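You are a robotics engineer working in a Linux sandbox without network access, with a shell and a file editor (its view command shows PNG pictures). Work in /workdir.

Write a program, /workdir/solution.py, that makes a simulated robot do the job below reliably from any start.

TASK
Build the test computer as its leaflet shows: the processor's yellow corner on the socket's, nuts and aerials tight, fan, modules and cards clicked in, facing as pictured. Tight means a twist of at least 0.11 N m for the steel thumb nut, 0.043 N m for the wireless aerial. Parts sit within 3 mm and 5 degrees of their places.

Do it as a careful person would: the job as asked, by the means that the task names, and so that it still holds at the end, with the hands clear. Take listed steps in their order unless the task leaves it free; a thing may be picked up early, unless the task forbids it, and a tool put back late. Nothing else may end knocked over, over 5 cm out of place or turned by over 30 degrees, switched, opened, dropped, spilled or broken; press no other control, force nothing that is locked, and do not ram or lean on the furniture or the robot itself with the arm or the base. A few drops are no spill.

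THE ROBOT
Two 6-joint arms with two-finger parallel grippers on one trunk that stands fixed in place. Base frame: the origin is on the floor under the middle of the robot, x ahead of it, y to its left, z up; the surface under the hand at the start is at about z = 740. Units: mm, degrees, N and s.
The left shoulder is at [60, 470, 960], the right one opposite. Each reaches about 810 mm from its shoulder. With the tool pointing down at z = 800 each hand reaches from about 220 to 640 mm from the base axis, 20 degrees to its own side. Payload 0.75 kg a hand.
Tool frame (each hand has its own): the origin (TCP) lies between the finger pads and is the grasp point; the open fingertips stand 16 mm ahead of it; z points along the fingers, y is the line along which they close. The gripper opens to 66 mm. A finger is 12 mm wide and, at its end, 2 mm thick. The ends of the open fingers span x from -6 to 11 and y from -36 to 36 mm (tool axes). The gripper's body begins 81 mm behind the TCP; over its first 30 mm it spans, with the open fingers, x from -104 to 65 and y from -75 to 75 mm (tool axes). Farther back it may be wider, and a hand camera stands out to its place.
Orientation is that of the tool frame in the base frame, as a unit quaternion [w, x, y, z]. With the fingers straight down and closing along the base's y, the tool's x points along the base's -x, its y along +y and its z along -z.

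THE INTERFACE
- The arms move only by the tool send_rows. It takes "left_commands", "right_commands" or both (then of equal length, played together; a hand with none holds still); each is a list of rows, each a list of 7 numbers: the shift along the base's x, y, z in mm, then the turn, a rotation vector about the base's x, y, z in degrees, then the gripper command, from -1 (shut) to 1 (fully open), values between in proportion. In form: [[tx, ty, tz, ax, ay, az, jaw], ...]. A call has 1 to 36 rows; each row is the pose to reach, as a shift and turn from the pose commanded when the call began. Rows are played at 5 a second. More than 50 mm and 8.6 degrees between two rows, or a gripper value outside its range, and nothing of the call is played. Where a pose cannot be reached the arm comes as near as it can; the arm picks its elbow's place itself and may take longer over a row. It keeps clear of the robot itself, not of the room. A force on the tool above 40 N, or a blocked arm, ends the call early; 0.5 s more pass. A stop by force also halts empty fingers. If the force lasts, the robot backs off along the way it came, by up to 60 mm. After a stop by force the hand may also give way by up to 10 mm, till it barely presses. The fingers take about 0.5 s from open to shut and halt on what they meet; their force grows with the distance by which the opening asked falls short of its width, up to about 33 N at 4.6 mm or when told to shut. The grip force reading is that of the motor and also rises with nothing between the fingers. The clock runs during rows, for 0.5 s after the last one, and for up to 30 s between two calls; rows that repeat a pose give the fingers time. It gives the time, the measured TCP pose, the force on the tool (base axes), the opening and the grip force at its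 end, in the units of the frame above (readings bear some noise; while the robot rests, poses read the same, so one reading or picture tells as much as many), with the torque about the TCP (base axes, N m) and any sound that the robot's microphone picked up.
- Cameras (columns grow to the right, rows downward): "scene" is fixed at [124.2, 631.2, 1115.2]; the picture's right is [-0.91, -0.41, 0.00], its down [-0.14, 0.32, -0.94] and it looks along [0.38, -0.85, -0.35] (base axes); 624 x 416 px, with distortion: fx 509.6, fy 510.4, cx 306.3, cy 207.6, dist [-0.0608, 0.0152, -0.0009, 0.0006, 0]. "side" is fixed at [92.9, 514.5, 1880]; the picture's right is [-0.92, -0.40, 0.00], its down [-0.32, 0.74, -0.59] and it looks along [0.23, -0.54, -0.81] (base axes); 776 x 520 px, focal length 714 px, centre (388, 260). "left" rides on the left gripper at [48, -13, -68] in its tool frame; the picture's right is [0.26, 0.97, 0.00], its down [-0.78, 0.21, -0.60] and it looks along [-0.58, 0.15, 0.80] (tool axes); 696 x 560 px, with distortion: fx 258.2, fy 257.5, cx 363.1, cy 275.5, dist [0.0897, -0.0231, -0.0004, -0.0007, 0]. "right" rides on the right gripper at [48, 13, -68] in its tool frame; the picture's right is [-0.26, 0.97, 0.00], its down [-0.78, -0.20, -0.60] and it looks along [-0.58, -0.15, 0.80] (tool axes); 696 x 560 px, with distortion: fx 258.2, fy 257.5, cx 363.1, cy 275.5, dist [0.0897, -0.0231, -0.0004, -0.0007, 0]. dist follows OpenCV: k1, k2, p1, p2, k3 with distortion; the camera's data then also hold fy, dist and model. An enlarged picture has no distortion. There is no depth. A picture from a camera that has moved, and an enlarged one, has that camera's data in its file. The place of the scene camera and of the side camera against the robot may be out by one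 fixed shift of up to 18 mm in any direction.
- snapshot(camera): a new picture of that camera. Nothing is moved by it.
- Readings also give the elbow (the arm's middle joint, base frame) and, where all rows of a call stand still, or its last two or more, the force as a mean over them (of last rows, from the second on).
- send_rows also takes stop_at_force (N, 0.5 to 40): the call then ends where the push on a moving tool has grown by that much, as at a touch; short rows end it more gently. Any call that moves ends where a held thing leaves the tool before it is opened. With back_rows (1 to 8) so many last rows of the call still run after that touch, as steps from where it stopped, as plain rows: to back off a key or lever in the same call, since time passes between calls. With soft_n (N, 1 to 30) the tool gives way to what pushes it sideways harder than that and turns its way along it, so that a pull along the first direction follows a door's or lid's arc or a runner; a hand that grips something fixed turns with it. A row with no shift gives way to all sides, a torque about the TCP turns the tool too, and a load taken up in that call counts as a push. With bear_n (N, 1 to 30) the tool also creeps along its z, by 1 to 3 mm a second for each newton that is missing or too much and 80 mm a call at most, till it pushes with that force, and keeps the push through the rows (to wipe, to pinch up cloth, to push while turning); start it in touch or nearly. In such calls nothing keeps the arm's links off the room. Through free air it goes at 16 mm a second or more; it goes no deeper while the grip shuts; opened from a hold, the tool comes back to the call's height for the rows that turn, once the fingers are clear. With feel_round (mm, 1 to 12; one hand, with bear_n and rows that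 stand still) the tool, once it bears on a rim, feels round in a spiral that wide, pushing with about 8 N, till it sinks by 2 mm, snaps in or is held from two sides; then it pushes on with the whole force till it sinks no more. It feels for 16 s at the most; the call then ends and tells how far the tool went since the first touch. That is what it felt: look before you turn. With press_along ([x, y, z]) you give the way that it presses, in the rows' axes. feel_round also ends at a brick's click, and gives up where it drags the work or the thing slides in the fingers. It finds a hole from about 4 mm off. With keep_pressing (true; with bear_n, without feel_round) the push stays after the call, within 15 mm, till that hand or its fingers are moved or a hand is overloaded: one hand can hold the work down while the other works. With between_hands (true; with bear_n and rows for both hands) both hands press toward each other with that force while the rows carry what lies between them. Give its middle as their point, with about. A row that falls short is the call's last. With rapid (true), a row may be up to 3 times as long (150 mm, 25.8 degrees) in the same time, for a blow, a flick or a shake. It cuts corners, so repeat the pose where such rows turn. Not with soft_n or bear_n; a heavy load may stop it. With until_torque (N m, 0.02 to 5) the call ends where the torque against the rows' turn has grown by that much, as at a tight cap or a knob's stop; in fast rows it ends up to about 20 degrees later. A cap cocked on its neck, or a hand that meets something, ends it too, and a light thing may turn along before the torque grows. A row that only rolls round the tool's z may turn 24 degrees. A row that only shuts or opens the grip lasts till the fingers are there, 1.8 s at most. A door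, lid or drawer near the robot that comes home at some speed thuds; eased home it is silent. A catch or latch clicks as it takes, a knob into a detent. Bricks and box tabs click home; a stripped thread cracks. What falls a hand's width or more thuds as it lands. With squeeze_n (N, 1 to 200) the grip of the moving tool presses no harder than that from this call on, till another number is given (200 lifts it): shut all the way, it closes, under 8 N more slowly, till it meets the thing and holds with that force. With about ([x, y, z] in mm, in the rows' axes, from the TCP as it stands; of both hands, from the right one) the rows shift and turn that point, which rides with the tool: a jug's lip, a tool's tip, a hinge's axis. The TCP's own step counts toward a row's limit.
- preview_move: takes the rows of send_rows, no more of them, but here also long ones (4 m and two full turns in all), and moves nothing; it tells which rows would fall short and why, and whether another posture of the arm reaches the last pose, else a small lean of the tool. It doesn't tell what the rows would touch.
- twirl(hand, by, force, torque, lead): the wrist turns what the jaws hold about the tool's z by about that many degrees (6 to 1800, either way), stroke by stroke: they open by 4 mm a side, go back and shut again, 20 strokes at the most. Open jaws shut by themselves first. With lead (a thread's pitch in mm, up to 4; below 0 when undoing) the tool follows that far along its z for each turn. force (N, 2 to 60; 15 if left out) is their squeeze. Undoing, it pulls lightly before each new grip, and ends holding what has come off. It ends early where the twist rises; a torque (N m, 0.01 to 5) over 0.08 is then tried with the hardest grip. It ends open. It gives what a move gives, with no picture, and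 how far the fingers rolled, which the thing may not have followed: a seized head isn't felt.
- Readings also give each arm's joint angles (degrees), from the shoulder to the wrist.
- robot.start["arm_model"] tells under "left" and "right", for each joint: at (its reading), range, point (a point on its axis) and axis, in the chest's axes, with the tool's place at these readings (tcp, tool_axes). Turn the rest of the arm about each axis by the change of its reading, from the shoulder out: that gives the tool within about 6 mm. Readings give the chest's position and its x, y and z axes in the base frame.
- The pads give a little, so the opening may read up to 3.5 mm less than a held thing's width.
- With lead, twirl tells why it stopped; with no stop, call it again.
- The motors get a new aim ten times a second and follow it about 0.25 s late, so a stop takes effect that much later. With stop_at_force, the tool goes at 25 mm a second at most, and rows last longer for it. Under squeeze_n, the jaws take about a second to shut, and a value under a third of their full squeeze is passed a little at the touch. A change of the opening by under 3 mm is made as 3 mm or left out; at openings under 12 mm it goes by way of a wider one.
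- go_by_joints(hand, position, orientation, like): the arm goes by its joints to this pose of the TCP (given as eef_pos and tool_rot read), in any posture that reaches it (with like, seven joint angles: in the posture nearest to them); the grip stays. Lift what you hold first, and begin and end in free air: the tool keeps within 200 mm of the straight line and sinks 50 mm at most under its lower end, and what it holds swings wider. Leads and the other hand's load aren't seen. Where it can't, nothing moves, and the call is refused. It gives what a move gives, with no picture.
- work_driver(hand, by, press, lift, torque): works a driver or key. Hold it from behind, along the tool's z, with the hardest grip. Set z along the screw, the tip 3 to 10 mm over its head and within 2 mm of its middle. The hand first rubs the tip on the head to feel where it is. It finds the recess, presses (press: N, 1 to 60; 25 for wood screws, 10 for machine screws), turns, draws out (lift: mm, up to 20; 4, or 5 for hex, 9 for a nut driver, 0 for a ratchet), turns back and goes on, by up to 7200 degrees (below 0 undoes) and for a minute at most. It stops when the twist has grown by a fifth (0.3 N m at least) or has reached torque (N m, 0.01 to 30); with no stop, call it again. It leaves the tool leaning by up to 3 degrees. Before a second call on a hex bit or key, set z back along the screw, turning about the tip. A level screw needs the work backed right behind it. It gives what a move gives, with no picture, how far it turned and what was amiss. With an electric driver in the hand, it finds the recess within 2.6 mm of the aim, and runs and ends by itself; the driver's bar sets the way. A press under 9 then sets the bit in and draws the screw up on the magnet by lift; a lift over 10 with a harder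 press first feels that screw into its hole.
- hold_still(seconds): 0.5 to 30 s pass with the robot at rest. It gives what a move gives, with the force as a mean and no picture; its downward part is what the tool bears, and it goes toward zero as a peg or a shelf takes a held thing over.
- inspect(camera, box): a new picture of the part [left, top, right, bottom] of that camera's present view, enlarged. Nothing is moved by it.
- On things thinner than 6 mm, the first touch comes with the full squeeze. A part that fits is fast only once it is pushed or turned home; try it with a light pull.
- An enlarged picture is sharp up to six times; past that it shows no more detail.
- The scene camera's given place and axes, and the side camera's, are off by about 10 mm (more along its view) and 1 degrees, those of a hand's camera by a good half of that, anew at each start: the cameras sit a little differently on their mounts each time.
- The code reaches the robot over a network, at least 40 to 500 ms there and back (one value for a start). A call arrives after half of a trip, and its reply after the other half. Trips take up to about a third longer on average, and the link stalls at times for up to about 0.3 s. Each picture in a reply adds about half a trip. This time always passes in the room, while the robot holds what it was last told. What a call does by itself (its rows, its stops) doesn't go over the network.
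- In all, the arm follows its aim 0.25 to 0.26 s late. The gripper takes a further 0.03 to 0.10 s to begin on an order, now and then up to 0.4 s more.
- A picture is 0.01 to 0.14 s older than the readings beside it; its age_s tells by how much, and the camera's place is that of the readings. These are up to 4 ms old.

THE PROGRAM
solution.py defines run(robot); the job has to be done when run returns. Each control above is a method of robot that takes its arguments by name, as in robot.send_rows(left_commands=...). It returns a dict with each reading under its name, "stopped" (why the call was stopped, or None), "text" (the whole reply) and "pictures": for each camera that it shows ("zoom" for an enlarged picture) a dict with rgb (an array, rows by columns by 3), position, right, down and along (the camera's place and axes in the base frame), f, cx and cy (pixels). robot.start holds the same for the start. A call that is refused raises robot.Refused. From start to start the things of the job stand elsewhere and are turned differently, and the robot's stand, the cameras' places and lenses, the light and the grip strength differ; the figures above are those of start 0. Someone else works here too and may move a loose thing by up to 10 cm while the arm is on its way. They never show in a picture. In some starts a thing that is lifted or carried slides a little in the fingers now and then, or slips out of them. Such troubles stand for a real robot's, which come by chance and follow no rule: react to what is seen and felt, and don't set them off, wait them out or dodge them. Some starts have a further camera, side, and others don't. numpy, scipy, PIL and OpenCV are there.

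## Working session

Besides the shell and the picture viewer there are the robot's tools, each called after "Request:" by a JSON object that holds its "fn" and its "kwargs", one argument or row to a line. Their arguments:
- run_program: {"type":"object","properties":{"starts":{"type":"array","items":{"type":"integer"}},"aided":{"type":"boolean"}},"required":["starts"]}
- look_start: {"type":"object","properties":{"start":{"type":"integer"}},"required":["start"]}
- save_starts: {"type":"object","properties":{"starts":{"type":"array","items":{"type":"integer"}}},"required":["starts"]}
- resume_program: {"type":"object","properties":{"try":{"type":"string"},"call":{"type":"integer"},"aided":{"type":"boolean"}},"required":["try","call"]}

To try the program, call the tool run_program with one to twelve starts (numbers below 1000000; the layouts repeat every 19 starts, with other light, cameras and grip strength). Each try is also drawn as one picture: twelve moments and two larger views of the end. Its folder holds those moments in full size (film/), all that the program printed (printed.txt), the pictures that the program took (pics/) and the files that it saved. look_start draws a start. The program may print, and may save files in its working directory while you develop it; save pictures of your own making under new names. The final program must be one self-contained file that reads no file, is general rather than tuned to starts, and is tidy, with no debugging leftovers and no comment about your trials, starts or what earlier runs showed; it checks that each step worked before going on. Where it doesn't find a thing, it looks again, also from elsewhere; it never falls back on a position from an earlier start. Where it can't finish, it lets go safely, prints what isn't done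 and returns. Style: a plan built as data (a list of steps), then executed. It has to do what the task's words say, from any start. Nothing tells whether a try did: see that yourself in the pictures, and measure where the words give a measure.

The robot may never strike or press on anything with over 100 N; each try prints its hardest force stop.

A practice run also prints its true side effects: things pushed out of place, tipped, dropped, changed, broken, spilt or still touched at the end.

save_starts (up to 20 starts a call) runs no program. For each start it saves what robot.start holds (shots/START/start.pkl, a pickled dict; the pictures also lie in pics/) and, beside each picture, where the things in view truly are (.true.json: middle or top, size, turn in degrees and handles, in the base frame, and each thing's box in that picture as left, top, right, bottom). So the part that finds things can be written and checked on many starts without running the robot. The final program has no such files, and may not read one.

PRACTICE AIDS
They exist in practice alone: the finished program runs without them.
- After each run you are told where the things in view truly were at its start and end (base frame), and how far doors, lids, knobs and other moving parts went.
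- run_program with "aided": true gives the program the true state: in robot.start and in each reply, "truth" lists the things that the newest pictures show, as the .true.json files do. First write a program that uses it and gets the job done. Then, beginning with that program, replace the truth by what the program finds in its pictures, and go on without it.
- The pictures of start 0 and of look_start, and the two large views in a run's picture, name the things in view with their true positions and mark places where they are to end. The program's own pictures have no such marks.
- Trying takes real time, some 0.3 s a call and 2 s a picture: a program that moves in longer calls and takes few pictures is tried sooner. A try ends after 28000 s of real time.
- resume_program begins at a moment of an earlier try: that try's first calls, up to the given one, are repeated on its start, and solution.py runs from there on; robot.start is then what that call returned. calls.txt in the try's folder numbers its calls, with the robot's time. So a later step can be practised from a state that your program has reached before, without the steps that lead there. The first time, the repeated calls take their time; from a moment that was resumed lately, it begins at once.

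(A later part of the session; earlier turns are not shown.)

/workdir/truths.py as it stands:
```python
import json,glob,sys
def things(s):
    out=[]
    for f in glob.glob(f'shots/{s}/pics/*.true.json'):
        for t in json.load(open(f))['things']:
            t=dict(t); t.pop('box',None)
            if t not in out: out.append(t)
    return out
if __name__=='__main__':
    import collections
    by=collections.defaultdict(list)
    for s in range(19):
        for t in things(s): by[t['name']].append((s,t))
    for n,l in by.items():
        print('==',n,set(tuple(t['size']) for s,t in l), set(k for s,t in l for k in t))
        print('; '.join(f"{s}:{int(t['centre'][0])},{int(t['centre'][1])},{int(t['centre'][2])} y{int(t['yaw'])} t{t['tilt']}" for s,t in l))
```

```bash
cd /workdir; ls runs/002_start0 runs/002_start0/pics; cat runs/002_start0/calls.txt; cut -c1-600 runs/002_start0/printed.txt | head -80
```

```text
runs/002_start0:
calls.txt
film
film.png
pics
printed.txt
solution.py

runs/002_start0/pics:
000_left.json
000_left.png
000_right.json
000_right.png
000_scene.json
000_scene.png
000_side.json
000_side.png
001_zoom.json
001_zoom.png
002_zoom.json
002_zoom.png
003_zoom.json
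003_zoom.png
004_zoom.json
004_zoom.png
005_zoom.json
005_zoom.png
008_left.json
008_left.png
1 0.1 s inspect
2 0.3 s inspect
3 0.4 s inspect
4 0.6 s inspect
5 0.7 s inspect
6 1.8 s send_rows
7 2.9 s hold_still
8 3.0 s snapshot
9 3.2 s preview_move
['Refused', 'start']
1.93 times; it has an f, cx and cy of its own
{'position': array([ 124.2,  631.2, 1115.2]), 'right': array([-0.9126, -0.4089,  0.    ]), 'down': array([-0.1448,  0.3232, -0.9352]), 'along': array([ 0.3824, -0.8534, -0.3542]), 'f': 983.6, 'cx': 625.1, 'cy': 290.7, 'age_s': 0.05, 'rgb': (414, 624, 3)} ['zoom']
{'position': array([  92.9,  514.5, 1880. ]), 'right': array([-0.9186, -0.3952,  0.    ]), 'down': array([-0.3194,  0.7423, -0.5891]), 'along': array([ 0.2328, -0.5411, -0.8081]), 'f': 1303.4, 'cx': 707.9, 'cy': 337.5, 'age_s': 0.023, 'rgb': (520, 776, 3)}
time_s: 1.8
left_eef_pos: [351.0, 102.3, 1001.6]
left_tool_rot: [-0.007, 0.001, 1.0, 0.008]
left_force: [6.0, -6.4, 0.6]
left_torque: [-0.17, -0.06, 0.01]
left_finger_gap: 66.0
left_finger_force: 0.0
left_joint angles: [51.6, 23.3, 0.0, 68.8, 0.1, 89.2, 51.5]
left_elbow: [168.1, 334.0, 1212.0]
right_eef_pos: [369.2, -294.9, 1061.6]
right_tool_rot: [-0.006, -0.001, 1.0, -0.003]
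right_force: [-1.1, -0.8, -0.1]
right_torque: [0.01, -0.05, -0.01]
right_finger_gap: 66.0
right_finger_force: 0.0
right_joint angles: [29.5, -0.2, 0.0, 90.0, 0.0, 91.1, 29.4]
right_elbow: [110.9, -441.0, 1260.0]
left joints allow a turn about the tool's z of: [220.0, -120.0]
chest position: [-0.1, -0.0, 960.1]
chest axes: [[1.0, 0.0, 0.0], [0.0, 1.0, 0.0], [0.0, 0.0, 1.0]]
['stopped', 'text', 'time_s', 'left_eef_pos', 'left_tool_rot', 'left_force', 'left_torque', 'left_finger_gap', 'left_finger_force', 'left_joint angles', 'left_elbow', 'right_eef_pos', 'right_tool_rot', 'right_force', 'right_torque', 'right_finger_gap', 'right_finger_force', 'right_joint angles', 'right_elbow', "left joints allow a turn about the tool's z of", 'chest position', 'chest axes', 'truth', 'pictures'] []
time_s: 2.9
left_eef_pos: [350.1, 103.2, 1001.0]
left_tool_rot: [-0.008, 0.001, 1.0, 0.009]
left_force: [6.5, -8.5, 1.5]
left_mean force: [6.0, -7.56, 1.01]
left_torque: [-0.13, -0.05, 0.0]
left_finger_gap: 66.0
left_finger_force: 0.0
left_joint angles: [51.6, 23.2, 0.0, 69.0, 0.1, 89.2, 51.4]
left_elbow: [167.0, 334.8, 1211.9]
right_eef_pos: [369.3, -294.8, 1061.7]
right_tool_rot: [-0.006, -0.001, 1.0, -0.003]
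right_force: [-1.8, -0.9, -0.3]
right_mean force: [-1.02, -0.57, -0.9]
right_torque: [0.06, 0.02, -0.03]
right_finger_gap: 66.0
right_finger_force: 0.1
right_joint angles: [29.5, -0.2, 0.0, 90.0, 0.0, 91.1, 29.4]
right_elbow: [110.9, -441.0, 1260.0]
chest position: [-0.1, -0.0, 960.1]
chest axes: [[1.0, 0.0, 0.0], [0.0, 1.0, 0.0], [0.0, 0.0, 1.0]]
['stopped', 'text', 'time_s', 'left_eef_pos', 'left_tool_rot', 'left_force', 'left_mean force', 'left_torque', 'left_finger_gap', 'left_finger_force', 'left_joint angles', 'left_elbow', 'right_eef_pos', 'right_tool_rot', 'right_force', 'right_mean force', 'right_torque', 'right_finger_gap', 'right_finger_force', 'right_joint angles', 'right_elbow', 'chest position', 'chest axes', 'truth', 'pictures']
taken
['stopped', 'text', 'taken', 'truth', 'pictures']
left hand would fall short: row 1, 2 (row 1: the arm is stretched; short by 176.0 mm and 0.0 degrees; no clear posture reaches the last pose from here)
{'stopped': None, 'text': 'left hand would fall short: row 1, 2 (row 1: the arm is stretched; short by 176.0 mm and 0.0 degrees; no clear posture reaches the last pose from here)', 'left hand would fall short': 'row 1, 2 (row 1: the arm is stretched; short by 176.0 mm and 0.0 degrees; no clear posture reaches the last pose from here)', 'truth': [{'name': 'processor', 'centre': [320.0, 80.0, 765.0], 'size': [40.0, 40.0, 6.0], 'yaw': -90.0, 'tilt': 0, 'foot_top_z': [762.0, 767.0]}, {'name': 'copper heat sink', 'centre': [299.0, 169.0, 767.0], 'size': [54.0, 140.0, 30.0], 'yaw': -71.0, 'tilt': 0,
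```

View /workdir/runs/002_start0/pics/001_zoom.png

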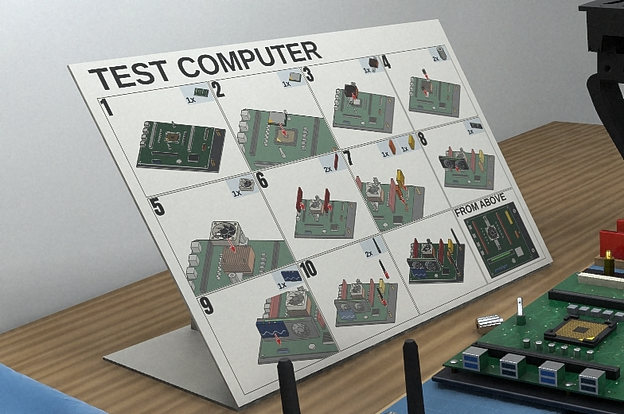

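View /workdir/runs/002_start0/pics/004_zoom.png

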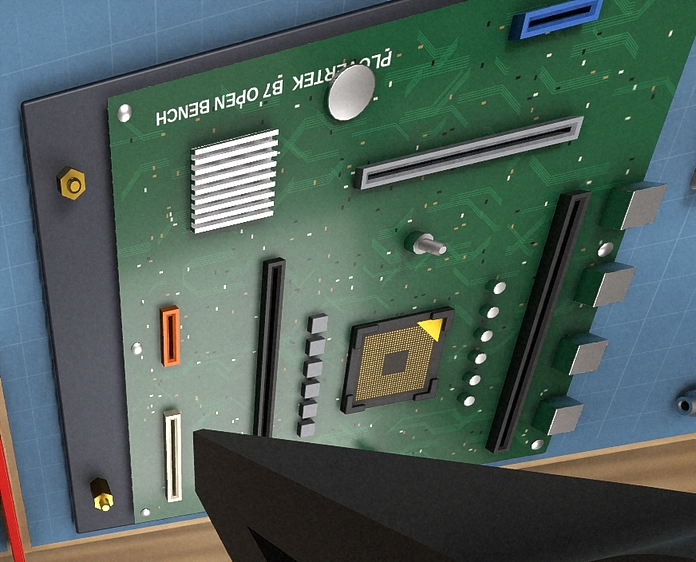

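View /workdir/runs/002_start0/pics/005_zoom.png

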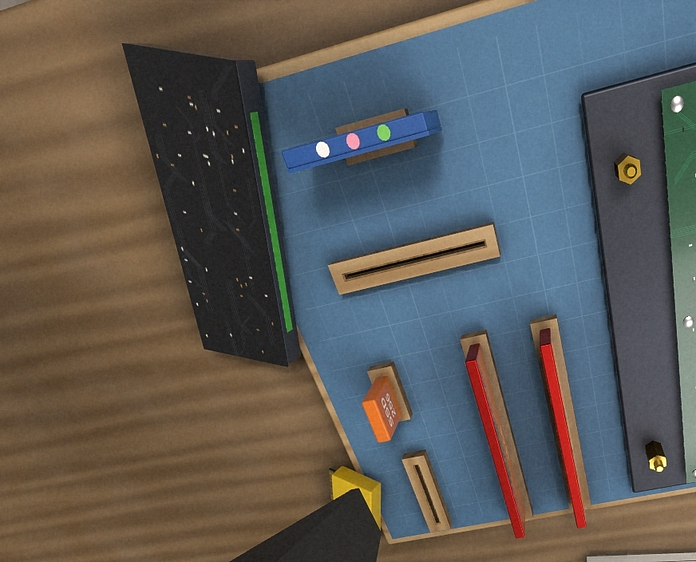

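```bash
cd /workdir; cat > solution.py <<'E'
import numpy as np
from PIL import Image
from scipy.spatial.transform import Rotation as R
def run(robot):
    s=robot.start
    q=(R.from_euler('y',-25,degrees=True)*R.from_quat([0,1,0,0])).as_quat()
    r=robot.go_by_joints(hand='right',position=[300,-450,1060],orientation=[0,0,1,0])
    r=robot.go_by_joints(hand='left',position=[480,-110,1020],orientation=[q[3],q[0],q[1],q[2]])
    print(r['text'])
    r=robot.snapshot(camera='left')
    q=(R.from_euler('y',-55,degrees=True)*R.from_quat([0,1,0,0])).as_quat()
    r=robot.go_by_joints(hand='left',position=[540,-110,1000],orientation=[q[3],q[0],q[1],q[2]])
    print(r['text'])
    r=robot.snapshot(camera='left')
    for y in (85,145,205):
        for x in (45,100,155,210):
            pass
    for box in ([35,80,139,149],[110,70,214,139],[60,130,164,199],[140,115,244,184],[85,185,189,254],[170,160,274,229]):
        r=robot.inspect(camera='scene',box=box)
E
```

```text
(no output)
```

Request:
{"fn": "run_program", "kwargs": {
  "starts": [0]
}}

```text
start 0: the program crashed; ended at 1 s after 2 calls; force stops 0; side effects: none; picture: runs/003_start0/film.png
truly, at the start (base frame, mm): processor middle [320.0, 80.0, 765.0], turned -90.0 degrees; copper heat sink middle [299.0, 169.0, 767.0], turned -71.0 degrees; steel thumb nut middle [542.0, 106.0, 759.0], turned -170.0 degrees; steel thumb nut middle [590.0, -116.0, 748.0], turned -131.0 degrees; cooler fan middle [400.0, 80.0, 759.0], turned -90.0 degrees; red memory stick middle [495.0, -305.0, 773.0], turned -90.0 degrees; red memory stick middle [495.0, -350.0, 773.0], turned -90.0 degrees; yellow power module middle [528.0, -475.0, 756.0], turned -90.0 degrees; orange drive module middle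 [450.0, -415.0, 778.0], turned -90.0 degrees; graphics card middle [334.0, -472.0, 760.0], turned 162.0 degrees; blue sound card middle [315.0, -372.0, 780.0], turned -90.0 degrees; wireless aerial middle [540.0, 200.0, 803.0], turned -90.0 degrees; wireless aerial middle [485.0, 145.0, 803.0], turned -90.0 degrees; test bench mainboard middle [440.0, -120.0, 774.0], turned -90.0 degrees; computer parts board middle [425.0, -120.0, 751.0], turned -90.0 degrees; test computer leaflet middle [751.0, -116.0, 873.0], turned -99.0 degrees
truly, at the end (base frame, mm): processor middle [320.0, 80.0, 765.0], turned -90.0 degrees; copper heat sink middle [299.0, 169.0, 767.0], turned -71.0 degrees; steel thumb nut middle [542.0, 106.0, 759.0], turned -170.0 degrees; steel thumb nut middle [590.0, -116.0, 748.0], turned -131.0 degrees; cooler fan middle [400.0, 80.0, 759.0], turned -90.0 degrees; red memory stick middle [495.0, -305.0, 773.0], turned -90.0 degrees; red memory stick middle [495.0, -350.0, 773.0], turned -90.0 degrees; yellow power module middle [528.0, -475.0, 756.0], turned -90.0 degrees; orange drive module middle [450.0, -415.0, 778.0], turned -90.0 degrees; graphics card middle [334.0, -472.0, 760.0], turned 162.0 degrees; blue sound card middle [315.0, -372.0, 780.0], turned -90.0 degrees; wireless aerial middle [540.0, 200.0, 803.0], turned -90.0 degrees; wireless aerial middle [485.0, 145.0, 803.0], turned -90.0 degrees; test bench mainboard middle [440.0, -120.0, 774.0], turned -90.0 degrees; computer parts board middle [425.0, -120.0, 751.0], turned -90.0 degrees; test computer leaflet middle [751.0, -116.0, 873.0], turned -99.0 degrees
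Traceback (most recent call last):
  File "solution.py", line 8, in run
    r=robot.go_by_joints(hand='left',position=[480,-110,1020],orientation=[q[3],q[0],q[1],q[2]])
Refused: it found no way there; nothing moved
```

```bash
cd /workdir; cat > solution.py <<'E'
import numpy as np
from PIL import Image
from scipy.spatial.transform import Rotation as R
def run(robot):
    s=robot.start
    r=robot.go_by_joints(hand='left',position=[300,350,1060],orientation=[0,0,1,0])
    q=(R.from_euler('y',-30,degrees=True)*R.from_quat([0,1,0,0])).as_quat()
    r=robot.go_by_joints(hand='right',position=[520,-110,1060],orientation=[q[3],q[0],q[1],q[2]])
    print(r['text'])
    r=robot.snapshot(camera='right')
    for box in ([35,80,139,149],[110,70,214,139],[60,130,164,199],[140,115,244,184],[85,185,189,254],[170,160,274,229]):
        r=robot.inspect(camera='scene',box=box)
E
```

```text
(no output)
```

Request:
{"fn": "run_program", "kwargs": {
  "starts": [0]
}}

```text
start 0: the program ran to its end; ended at 5 s after 9 calls; force stops 0; side effects: none; picture: runs/004_start0/film.png
truly, at the start (base frame, mm): processor middle [320.0, 80.0, 765.0], turned -90.0 degrees; copper heat sink middle [299.0, 169.0, 767.0], turned -71.0 degrees; steel thumb nut middle [542.0, 106.0, 759.0], turned -170.0 degrees; steel thumb nut middle [590.0, -116.0, 748.0], turned -131.0 degrees; cooler fan middle [400.0, 80.0, 759.0], turned -90.0 degrees; red memory stick middle [495.0, -305.0, 773.0], turned -90.0 degrees; red memory stick middle [495.0, -350.0, 773.0], turned -90.0 degrees; yellow power module middle [528.0, -475.0, 756.0], turned -90.0 degrees; orange drive module middle [450.0, -415.0, 778.0], turned -90.0 degrees; graphics card middle [334.0, -472.0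, 760.0], turned 162.0 degrees; blue sound card middle [315.0, -372.0, 780.0], turned -90.0 degrees; wireless aerial middle [540.0, 200.0, 803.0], turned -90.0 degrees; wireless aerial middle [485.0, 145.0, 803.0], turned -90.0 degrees; test bench mainboard middle [440.0, -120.0, 774.0], turned -90.0 degrees; computer parts board middle [425.0, -120.0, 751.0], turned -90.0 degrees; test computer leaflet middle [751.0, -116.0, 873.0], turned -99.0 degrees
truly, at the end (base frame, mm): processor middle [320.0, 80.0, 765.0], turned -90.0 degrees; copper heat sink middle [299.0, 169.0, 767.0], turned -71.0 degrees; steel thumb nut middle [542.0, 106.0, 759.0], turned -170.0 degrees; steel thumb nut middle [590.0, -116.0, 748.0], turned -131.0 degrees; cooler fan middle [400.0, 80.0, 759.0], turned -90.0 degrees; red memory stick middle [495.0, -305.0, 773.0], turned -90.0 degrees; red memory stick middle [495.0, -350.0, 773.0], turned -90.0 degrees; yellow power module middle [528.0, -475.0, 756.0], turned -90.0 degrees; orange drive module middle [450.0, -415.0, 778.0], turned -90.0 degrees; graphics card middle [334.0, -472.0, 760.0], turned 162.0 degrees; blue sound card middle [315.0, -372.0, 780.0], turned -90.0 degrees; wireless aerial middle [540.0, 200.0, 803.0], turned -90.0 degrees; wireless aerial middle [485.0, 145.0, 803.0], turned -90.0 degrees; test bench mainboard middle [440.0, -120.0, 774.0], turned -90.0 degrees; computer parts board middle [425.0, -120.0, 751.0], turned -90.0 degrees; test computer leaflet middle [751.0, -116.0, 873.0], turned -99.0 degrees
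time_s: 3.5
left_eef_pos: [300.8, 348.3, 1054.8]
left_tool_rot: [-0.007, 0.001, 1.0, 0.003]
left_force: [4.6, -2.6, 1.7]
left_torque: [-0.08, -0.07, 0.0]
left_finger_gap: 66.0
left_finger_force: 0.0
left_joint angles: [26.7, -16.3, 0.0, 108.2, 0.1, 88.9, 26.6]
left_elbow: [36.1, 482.0, 1265.0]
right_eef_pos: [517.2, -110.9, 1049.5]
right_tool_rot: [0.248, -0.001, 0.969, -0.009]
right_force: [-7.5, -6.8, -3.5]
right_torque: [-0.01, 0.17, -0.06]
right_finger_gap: 66.0
right_finger_force: 0.1
right_joint angles: [45.1, 33.5, 0.0, 47.3, -20.9, 79.3, 45.2]
right_elbow: [211.9, -317.1, 1177.1]
chest position: [-0.1, -0.0, 960.1]
chest axes: [[1.0, 0.0, 0.0], [0.0, 1.0, 0.0], [0.0, 0.0, 1.0]]
```

View /workdir/runs/004_start0/pics/003_right.png

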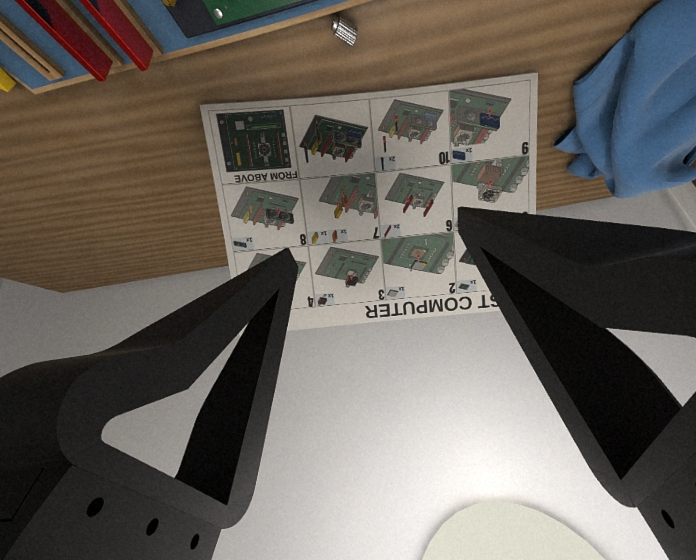

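```bash
cd /workdir; cat > solution.py <<'E'
import numpy as np
from PIL import Image
from scipy.spatial.transform import Rotation as R
def run(robot):
    s=robot.start
    r=robot.go_by_joints(hand='left',position=[300,350,1060],orientation=[0,0,1,0])
    q=(R.from_euler('y',-30,degrees=True)*R.from_quat([0,1,0,0])).as_quat()
    r=robot.go_by_joints(hand='right',position=[520,-110,1060],orientation=[q[3],q[0],q[1],q[2]])
    r=robot.inspect(camera='right',box=[205,85,375,220])
    r=robot.inspect(camera='right',box=[365,75,535,210])
    r=robot.inspect(camera='right',box=[205,95,321,188])
    r=robot.inspect(camera='right',box=[280,90,396,183])
    q=(R.from_euler('y',-55,degrees=True)*R.from_quat([0,1,0,0])).as_quat()
    r=robot.go_by_joints(hand='right',position=[570,-110,1080],orientation=[q[3],q[0],q[1],q[2]])
    r=robot.snapshot(camera='right')
    r=robot.inspect(camera='right',box=[170,50,380,220])
    r=robot.inspect(camera='right',box=[360,30,570,200])
E
```

```text
(no output)
```

Request:
{"fn": "run_program", "kwargs": {
  "starts": [0]
}}

```text
start 0: the program ran to its end; ended at 6 s after 10 calls; force stops 0; side effects: none; picture: runs/005_start0/film.png
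truly, at the start (base frame, mm): processor middle [320.0, 80.0, 765.0], turned -90.0 degrees; copper heat sink middle [299.0, 169.0, 767.0], turned -71.0 degrees; steel thumb nut middle [542.0, 106.0, 759.0], turned -170.0 degrees; steel thumb nut middle [590.0, -116.0, 748.0], turned -131.0 degrees; cooler fan middle [400.0, 80.0, 759.0], turned -90.0 degrees; red memory stick middle [495.0, -305.0, 773.0], turned -90.0 degrees; red memory stick middle [495.0, -350.0, 773.0], turned -90.0 degrees; yellow power module middle [528.0, -475.0, 756.0], turned -90.0 degrees; orange drive module middle [450.0, -415.0, 778.0], turned -90.0 degrees; graphics card middle [334.0, -472.0, 760.0], turned 162.0 degrees; blue sound card middle [315.0, -372.0, 780.0], turned -90.0 degrees; wireless aerial middle [540.0, 200.0, 803.0], turned -90.0 degrees; wireless aerial middle [485.0, 145.0, 803.0], turned -90.0 degrees; test bench mainboard middle [440.0, -120.0, 774.0], turned -90.0 degrees; computer parts board middle [425.0, -120.0, 751.0], turned -90.0 degrees; test computer leaflet middle [751.0, -116.0, 873.0], turned -99.0 degrees
truly, at the end (base frame, mm): processor middle [320.0, 80.0, 765.0], turned -90.0 degrees; copper heat sink middle [299.0, 169.0, 767.0], turned -71.0 degrees; steel thumb nut middle [542.0, 106.0, 759.0], turned -170.0 degrees; steel thumb nut middle [590.0, -116.0, 748.0], turned -131.0 degrees; cooler fan middle [400.0, 80.0, 759.0], turned -90.0 degrees; red memory stick middle [495.0, -305.0, 773.0], turned -90.0 degrees; red memory stick middle [495.0, -350.0, 773.0], turned -90.0 degrees; yellow power module middle [528.0, -475.0, 756.0], turned -90.0 degrees; orange drive module middle [450.0, -415.0, 778.0], turned -90.0 degrees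; graphics card middle [334.0, -472.0, 760.0], turned 162.0 degrees; blue sound card middle [315.0, -372.0, 780.0], turned -90.0 degrees; wireless aerial middle [540.0, 200.0, 803.0], turned -90.0 degrees; wireless aerial middle [485.0, 145.0, 803.0], turned -90.0 degrees; test computer leaflet middle [751.0, -116.0, 873.0], turned -99.0 degrees; test bench mainboard middle [440.0, -120.0, 774.0], turned -90.0 degrees; computer parts board middle [425.0, -120.0, 751.0], turned -90.0 degrees
```

```bash
cd /workdir; python3 - <<'E'
from PIL import Image
import glob
fs=sorted(glob.glob('runs/005_start0/pics/*zoom.png'));print(fs)
im=[Image.open(f).rotate(180) for f in fs]
def cat(l,n):
    W=sum(i.width for i in l);o=Image.new('RGB',(W,l[0].height));x=0
    for i in l:o.paste(i,(x,0));x+=i.width
    o.save(n)
cat([im[1],im[0]],'/tmp/a.png');cat([im[3],im[2]],'/tmp/b.png');cat([im[5],im[4]],'/tmp/c.png')
E
```

```text
['runs/005_start0/pics/003_zoom.png', 'runs/005_start0/pics/004_zoom.png', 'runs/005_start0/pics/005_zoom.png', 'runs/005_start0/pics/006_zoom.png', 'runs/005_start0/pics/010_zoom.png', 'runs/005_start0/pics/011_zoom.png']
```

View /tmp/b.png

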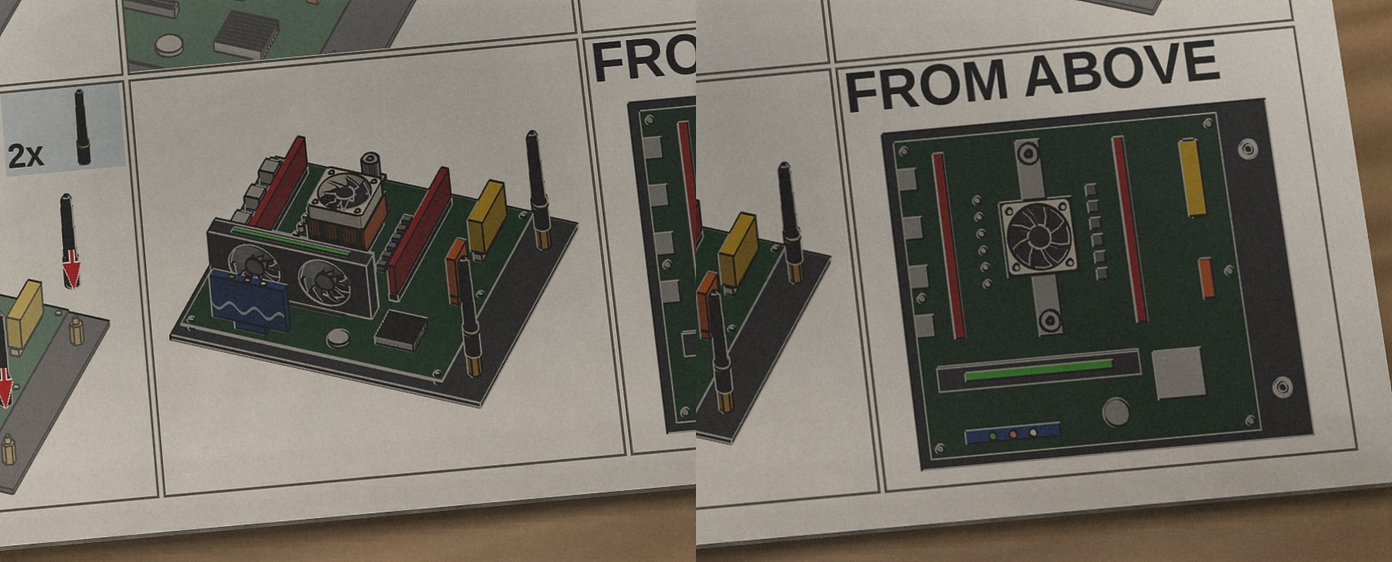

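View /tmp/c.png

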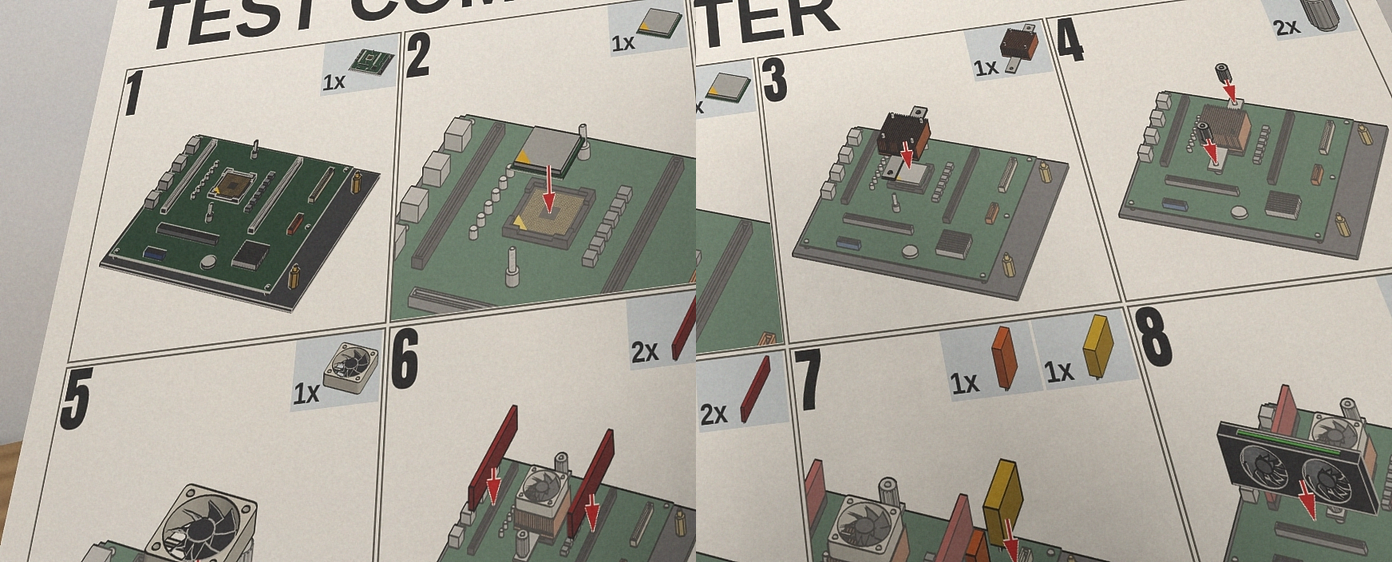

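View /tmp/a.png

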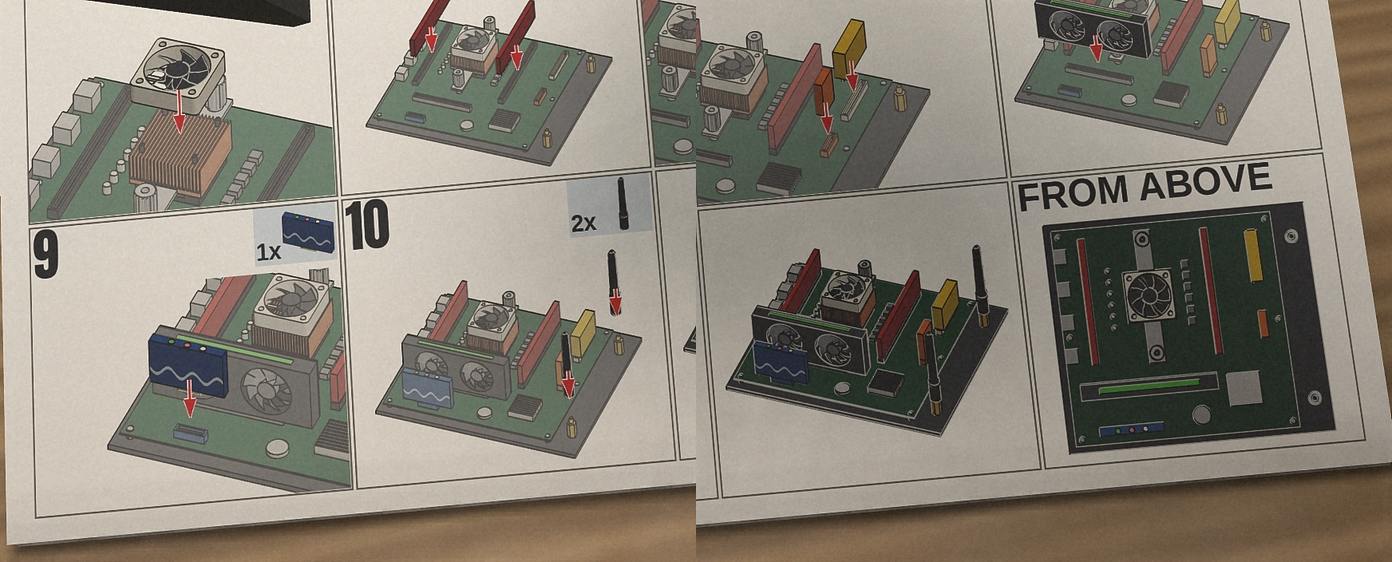

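```bash
cd /workdir; cat > vis.py <<'E'
import numpy as np,cv2
def proj(c,P):
    P=np.asarray(P,float)-np.asarray(c['position'])
    x=P@np.asarray(c['right']);y=P@np.asarray(c['down']);z=P@np.asarray(c['along'])
    x=x/z;y=y/z
    if 'dist' in c:
        k1,k2,p1,p2,k3=c['dist'];r=x*x+y*y;s=1+k1*r+k2*r*r+k3*r**3
        x,y=x*s+2*p1*x*y+p2*(r+2*x*x),y*s+p1*(r+2*y*y)+2*p2*x*y
    return np.stack([x*c['f']+c['cx'],y*c.get('fy',c['f'])+c['cy']],-1)
def ortho(c,x0,x1,y0,y1,z,s):
    X,Y=np.meshgrid(np.arange(x1,x0,-1/s),np.arange(y1,y0,-1/s),indexing='ij')
    uv=proj(c,np.stack([X,Y,np.full_like(X,z)],-1)).astype(np.float32)
    return cv2.remap(c['rgb'],uv[...,0],uv[...,1],cv2.INTER_CUBIC)
E
python3 - <<'E'
import pickle,numpy as np
from PIL import Image
from vis import *
ims=[]
for s in (2,4,5,7,8,11,14,15):
    d=pickle.load(open(f'shots/{s}/start.pkl','rb'))
    ims.append(ortho(d['pictures']['side'],220,760,-520,560,752,0.7))
rows=[np.hstack(ims[i:i+2]) for i in range(0,8,2)]
Image.fromarray(np.vstack(rows)).save('/tmp/a.png')
E
```

```text
(no output)
```

View /tmp/a.png

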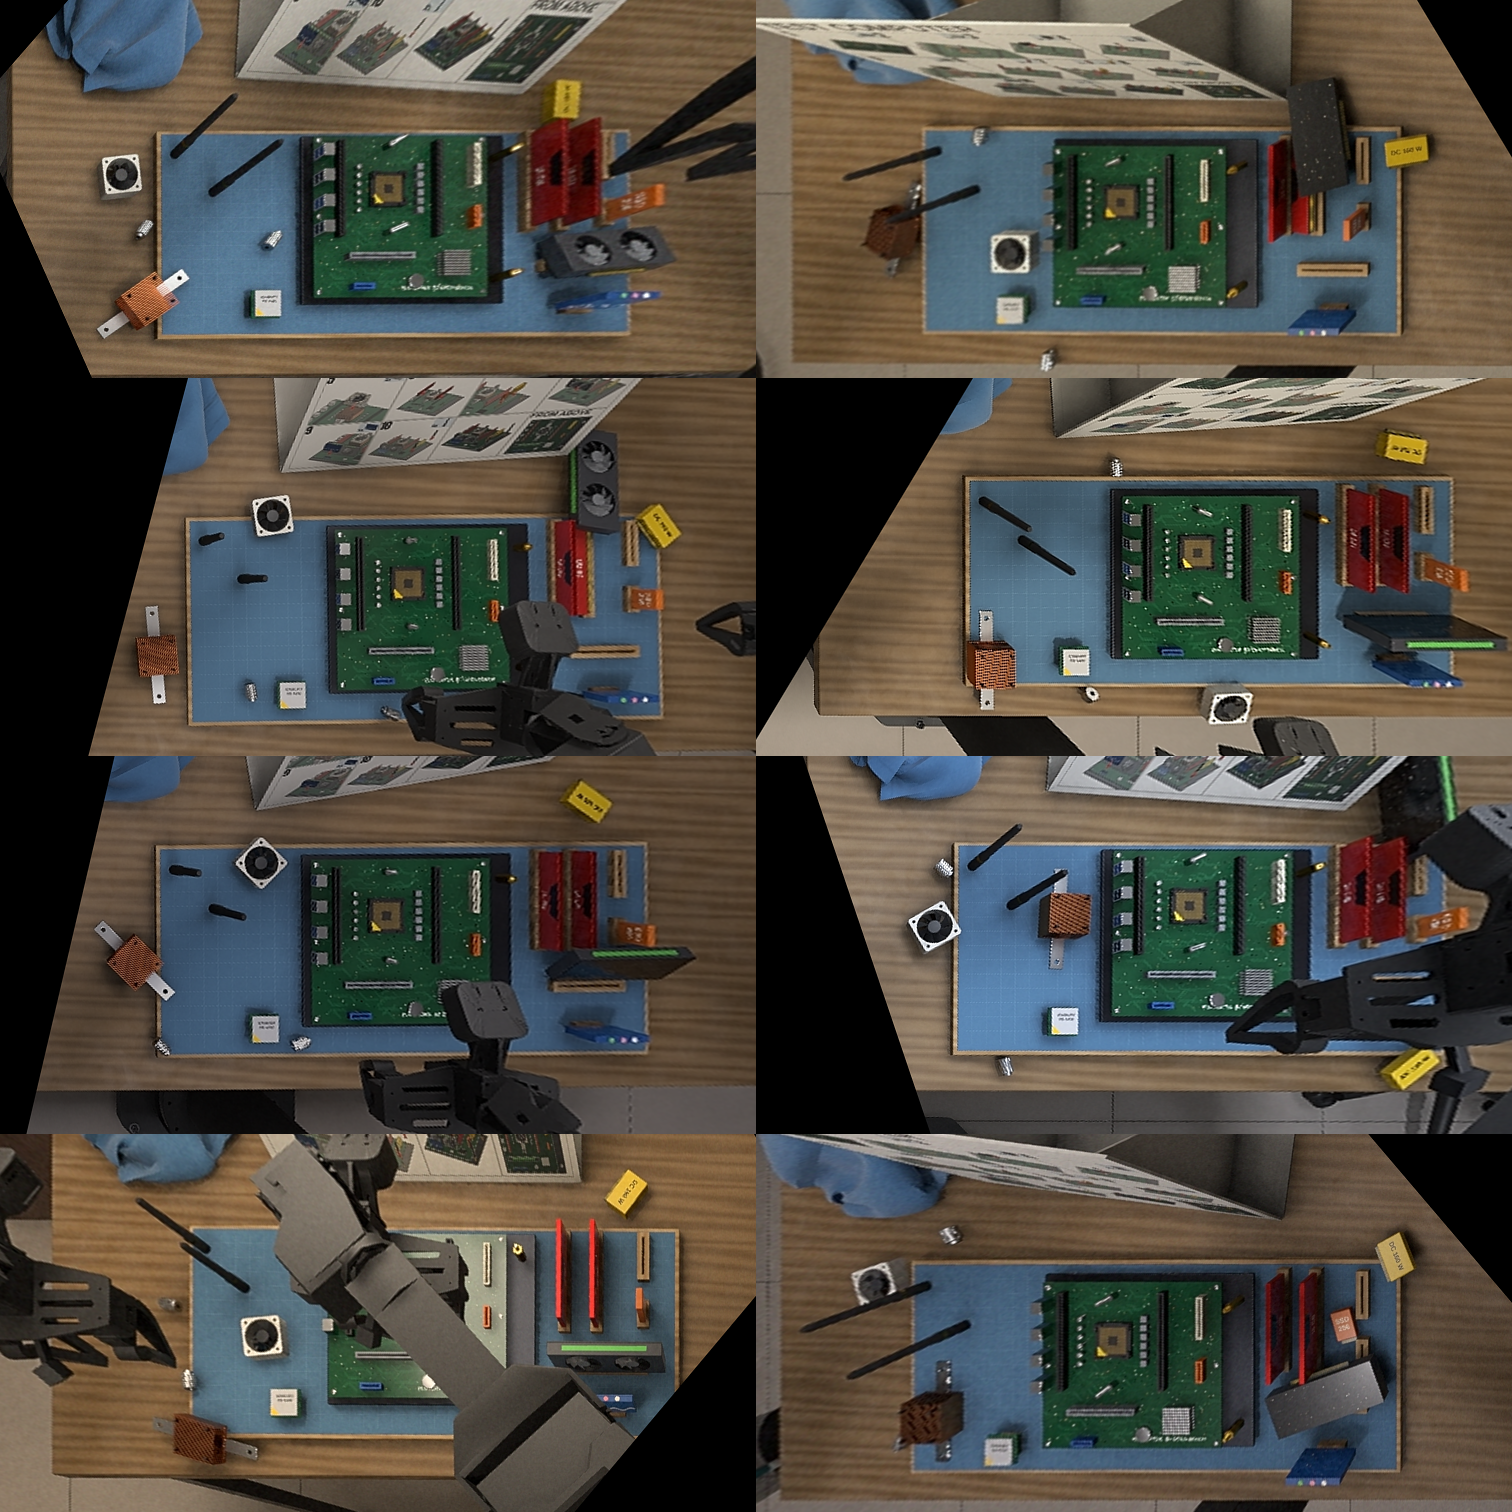

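```bash
cd /workdir
cat > kin.py <<'E'
import numpy as np
from scipy.spatial.transform import Rotation as Rot
def Rz(a):
    c,s=np.cos(np.radians(a)),np.sin(np.radians(a));return np.array([[c,-s,0],[s,c,0],[0,0,1.]])
def Ry(a):
    c,s=np.cos(np.radians(a)),np.sin(np.radians(a));return np.array([[c,0,s],[0,1.,0],[-s,0,c]])
def Rx(a):
    c,s=np.cos(np.radians(a)),np.sin(np.radians(a));return np.array([[1.,0,0],[0,c,-s],[0,s,c]])
def pose(R=None,p=(0,0,0)):
    T=np.eye(4)
    if R is not None:T[:3,:3]=R
    T[:3,3]=p;return T
def inv(T): return pose(T[:3,:3].T,-T[:3,:3].T@T[:3,3])
SG={'left':-1,'right':1}
def fk(h,q):
    s=SG[h];q=[q[i] for i in (0,1,3,4,5,6)] if len(q)==7 else q
    R=Rz(s*q[0])@Ry(q[1]);p=np.array([60,-s*470,960.])+R@[60,0,300]
    R=R@Ry(q[2]);p=p+R@[0,0,300]
    R=R@Rz(s*q[3])@Ry(q[4])@Rz(s*q[5]);return pose(R,p+R@[0,0,200])
def read(r,h):
    w,x,y,z=r[h+'_tool_rot'];return pose(Rot.from_quat([x,y,z,w]).as_matrix(),r[h+'_eef_pos'])
def quat(R):
    x,y,z,w=Rot.from_matrix(R).as_quat();return [w,x,y,z]
def rv(R): return np.degrees(Rot.from_matrix(R).as_rotvec())
def down(yaw=0,tilt=0,az=0):
    return Rz(az)@Ry(-tilt)@Rz(yaw-az)@Ry(180)
E
cat > solution.py <<'E'
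import sys,pickle,time;sys.path.insert(0,'/workdir')
from kin import *
def run(robot):
    log=[];t0=time.time()
    def look(h,r,boxes=()):
        p=robot.snapshot(camera=h)['pictures'][h]
        zs=[robot.inspect(camera=h,box=b)['pictures']['zoom'] for b in boxes]
        log.append(dict(h=h,r={k:v for k,v in r.items() if k!='pictures'},pic=p,zooms=zs))
    def go(h,p,R):
        try: r=robot.go_by_joints(hand=h,position=list(p),orientation=quat(R))
        except robot.Refused as e: print('refused',h,p,e);return None
        r=robot.hold_still(seconds=1.0)
        T=read(r,h);print(h,p,np.round(T[:3,3]-p,1),np.round(rv(T[:3,:3]@R.T),1),np.round(fk(h,r[h+'_joint angles'])[:3,3]-T[:3,3],1),r[h+'_mean force'],round(time.time()-t0,1),r['time_s'])
        return r
    go('left',[300,400,1000],down(0))
    Z=[[188,0,508,257]]
    for p,R in [([440,-120,950],down(0)),([440,-120,880],down(0)),([400,-200,860],down(0)),([480,-200,860],down(0)),([400,-40,860],down(30)),([480,-100,860],down(30,10,40)),
                ([420,-120,860],down(90)),([420,-200,860],down(90)),([440,-120,860],down(-60)),([400,-120,860],down(160)),([440,-120,830],down(40,35,40)),([500,-70,830],down(40,35,40)),
                ([380,-120,830],down(0,35,0)),([420,-230,830],down(90,35,90)),([480,-250,830],down(0,35,0)),([350,-20,830],down(60,35,60))]:
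        r=go('right',p,R)
        if r: look('right',r,Z)
    go('right',[300,-400,1000],down(0))
    for p,R in [([400,0,950],down(0)),([420,-30,860],down(-30,10,-50)),([360,-40,860],down(-90)),([440,-80,830],down(-55,35,-55)),([350,80,850],down(0)),([330,160,860],down(-60)),([480,130,900],down(0)),([400,80,830],down(-50,35,-50))]:
        r=go('left',p,R)
        if r: look('left',r,Z)
    pickle.dump(log,open('/workdir/data/board0.pkl','wb'))
E
mkdir -p data
```

```text
(no output)
```

Request:
{"fn": "run_program", "kwargs": {
  "starts": [0]
}}

```text
start 0: the program ran to its end; ended at 93 s after 97 calls; force stops 0; side effects: none; picture: runs/006_start0/film.png
truly, at the start (base frame, mm): processor middle [320.0, 80.0, 765.0], turned -90.0 degrees; copper heat sink middle [299.0, 169.0, 767.0], turned -71.0 degrees; steel thumb nut middle [542.0, 106.0, 759.0], turned -170.0 degrees; steel thumb nut middle [590.0, -116.0, 748.0], turned -131.0 degrees; cooler fan middle [400.0, 80.0, 759.0], turned -90.0 degrees; red memory stick middle [495.0, -305.0, 773.0], turned -90.0 degrees; red memory stick middle [495.0, -350.0, 773.0], turned -90.0 degrees; yellow power module middle [528.0, -475.0, 756.0], turned -90.0 degrees; orange drive module middle [450.0, -415.0, 778.0], turned -90.0 degrees; graphics card middle [334.0, -472.0, 760.0], turned 162.0 degrees; blue sound card middle [315.0, -372.0, 780.0], turned -90.0 degrees; wireless aerial middle [540.0, 200.0, 803.0], turned -90.0 degrees; wireless aerial middle [485.0, 145.0, 803.0], turned -90.0 degrees; test bench mainboard middle [440.0, -120.0, 774.0], turned -90.0 degrees; computer parts board middle [425.0, -120.0, 751.0], turned -90.0 degrees; test computer leaflet middle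 [751.0, -116.0, 873.0], turned -99.0 degrees
truly, at the end (base frame, mm): processor middle [320.0, 80.0, 765.0], turned -90.0 degrees; copper heat sink middle [299.0, 169.0, 767.0], turned -71.0 degrees; steel thumb nut middle [542.0, 106.0, 759.0], turned -170.0 degrees; steel thumb nut middle [590.0, -116.0, 748.0], turned -131.0 degrees; cooler fan middle [400.0, 80.0, 759.0], turned -90.0 degrees; red memory stick middle [495.0, -305.0, 773.0], turned -90.0 degrees; red memory stick middle [495.0, -350.0, 773.0], turned -90.0 degrees; yellow power module middle [528.0, -475.0, 756.0], turned -90.0 degrees; orange drive module middle [450.0, -415.0, 778.0], turned -90.0 degrees; graphics card middle [334.0, -472.0, 760.0], turned 162.0 degrees; blue sound card middle [315.0, -372.0, 780.0], turned -90.0 degrees; wireless aerial middle [540.0, 200.0, 803.0], turned -90.0 degrees; wireless aerial middle [485.0, 145.0, 803.0], turned -90.0 degrees; test bench mainboard middle [440.0, -120.0, 774.0], turned -90.0 degrees; computer parts board middle [425.0, -120.0, 751.0], turned -90.0 degrees; test computer leaflet middle [751.0, -116.0, 873.0], turned -99.0 degrees
[-5.59, -5.25, -0.75] 2.3 6.8
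right [440, -120, 880] [-1.6 -0.3 -3.5] [-0.3  0.2  0.3] [-0.1  0.6 -0.3] [0.76, 0.77, 2.17] 4.5 9.7
right [400, -200, 860] [ -3.7  -1.6 -12.7] [-1.1  1.4  0.1] [-0.1  0.  -0.6] [5.62, 4.52, -1.71] 6.8 13.0
right [480, -200, 860] [-3.5 -2.1 -7.1] [-0.5  0.6 -0.1] [-0.3  0.3 -0.4] [-5.53, -3.86, 0.35] 8.8 16.1
right [400, -40, 860] [-2.8 -2.7 -7.8] [-0.8  0.7  0. ] [-0.   0.2 -0.5] [-5.35, -7.07, -0.15] 11.1 19.2
right [480, -100, 860] [ -4.2  -3.1 -21.1] [-1.5  1.8 -0. ] [ 0.2  0.3 -0.1] [7.71, 6.83, -1.75] 13.3 22.2
right [420, -120, 860] [ -1.6  -3.4 -18.2] [-1.5  1.4 -0.2] [ 0.4  0.6 -0.1] [5.82, 5.82, -2.45] 15.8 25.7
right [420, -200, 860] [ -3.4  -3.  -13.8] [-1.3  1.8  0. ] [ 0.4  0.1 -0.6] [6.07, 4.34, -1.67] 17.9 28.8
right [440, -120, 860] [-2.2 -4.5 -7.5] [-0.6  0.9  0.3] [ 0.2  0.5 -0.4] [-5.34, -5.11, 0.03] 20.8 33.5
right [400, -120, 860] [ -2.   -4.2 -16.3] [-1.5  1.4 -0.2] [ 0.2  0.3 -0.2] [5.41, 5.34, -1.29] 24.0 39.0
right [440, -120, 830] [ -4.1  -2.9 -16. ] [-1.4  1.4 -0. ] [ 0.8  0.1 -0.3] [4.51, 3.96, -2.85] 26.5 43.4
right [500, -70, 830] [-4.8 -2.3 -8.8] [-0.8  0.7 -0.1] [ 0.5 -0.  -0.6] [-4.99, -4.24, 1.24] 29.0 46.5
right [380, -120, 830] [ -1.6  -3.8 -14.1] [-1.1  1.  -0.1] [ 0.4  0.2 -0.3] [3.34, 4.74, -3.7] 31.9 50.4
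right [420, -230, 830] [ -3.7  -0.7 -10.8] [-0.4  1.4 -0.3] [ 0.7  0.3 -0.3] [3.2, 1.45, -3.02] 34.5 54.8
right [480, -250, 830] [ -3.1  -2.7 -13.2] [-1.   1.3  0.1] [ 0.4  0.2 -0.8] [4.07, 2.51, -3.8] 37.2 58.9
right [350, -20, 830] [-2.9 -5.4 -8.4] [-1.1  0.8 -0. ] [ 0.3  0.1 -0.8] [-2.74, -3.49, 2.02] 39.9 62.9
right [300, -400, 1000] [ 0.   0.4 -4.1] [0.1 0.8 0. ] [ 0.5  0.1 -0.4] [3.83, 1.13, 0.21] 42.3 66.9
refused left [400, 0, 950] it found no way there; nothing moved
left [420, -30, 860] [-3.7  3.2 -9.7] [1.2 0.9 0. ] [ 0.1 -0.1 -0.3] [-6.86, 9.81, 0.15] 43.9 71.0
left [360, -40, 860] [-1.7  2.7 -9.3] [ 1.2  0.6 -0. ] [ 0.1  0.1 -0.7] [-6.5, 10.87, 0.0] 46.4 74.4
left [440, -80, 830] [ -5.4   5.7 -29.1] [ 2.3  1.6 -0. ] [-0.3 -0.7 -0.5] [7.53, -10.33, -3.43] 48.7 78.3
left [350, 80, 850] [ -3.    2.2 -16.9] [1.5 1.1 0. ] [ 0.1 -0.2 -0.8] [4.91, -6.58, -2.65] 51.3 81.7
left [330, 160, 860] [ -3.3   2.5 -12.4] [ 1.4  1.2 -0. ] [ 0.6 -0.  -0.1] [4.34, -5.37, -2.03] 53.6 85.2
left [480, 130, 900] [-3.   2.6 -8.2] [ 0.7  0.9 -0.2] [ 0.7 -0.1 -0.5] [-7.56, 6.14, -0.68] 55.8 88.8
left [400, 80, 830] [ -2.3   4.2 -17.3] [ 1.6  1.2 -0. ] [ 0.3 -0.  -0.6] [4.31, -4.84, -3.82] 59.2 92.9
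```

```bash
cd /workdir; python3 - <<'E'
import pickle,numpy as np,cv2
from PIL import Image
L=pickle.load(open('data/board0.pkl','rb'))
ims=[cv2.resize(L[i]['pic']['rgb'],None,fx=.72,fy=.72,interpolation=cv2.INTER_AREA) for i in (0,2,6,10,13,18)]
Image.fromarray(np.vstack([np.hstack(ims[:3]),np.hstack(ims[3:])])).save('/tmp/a.png')
E
```

```text
(no output)
```

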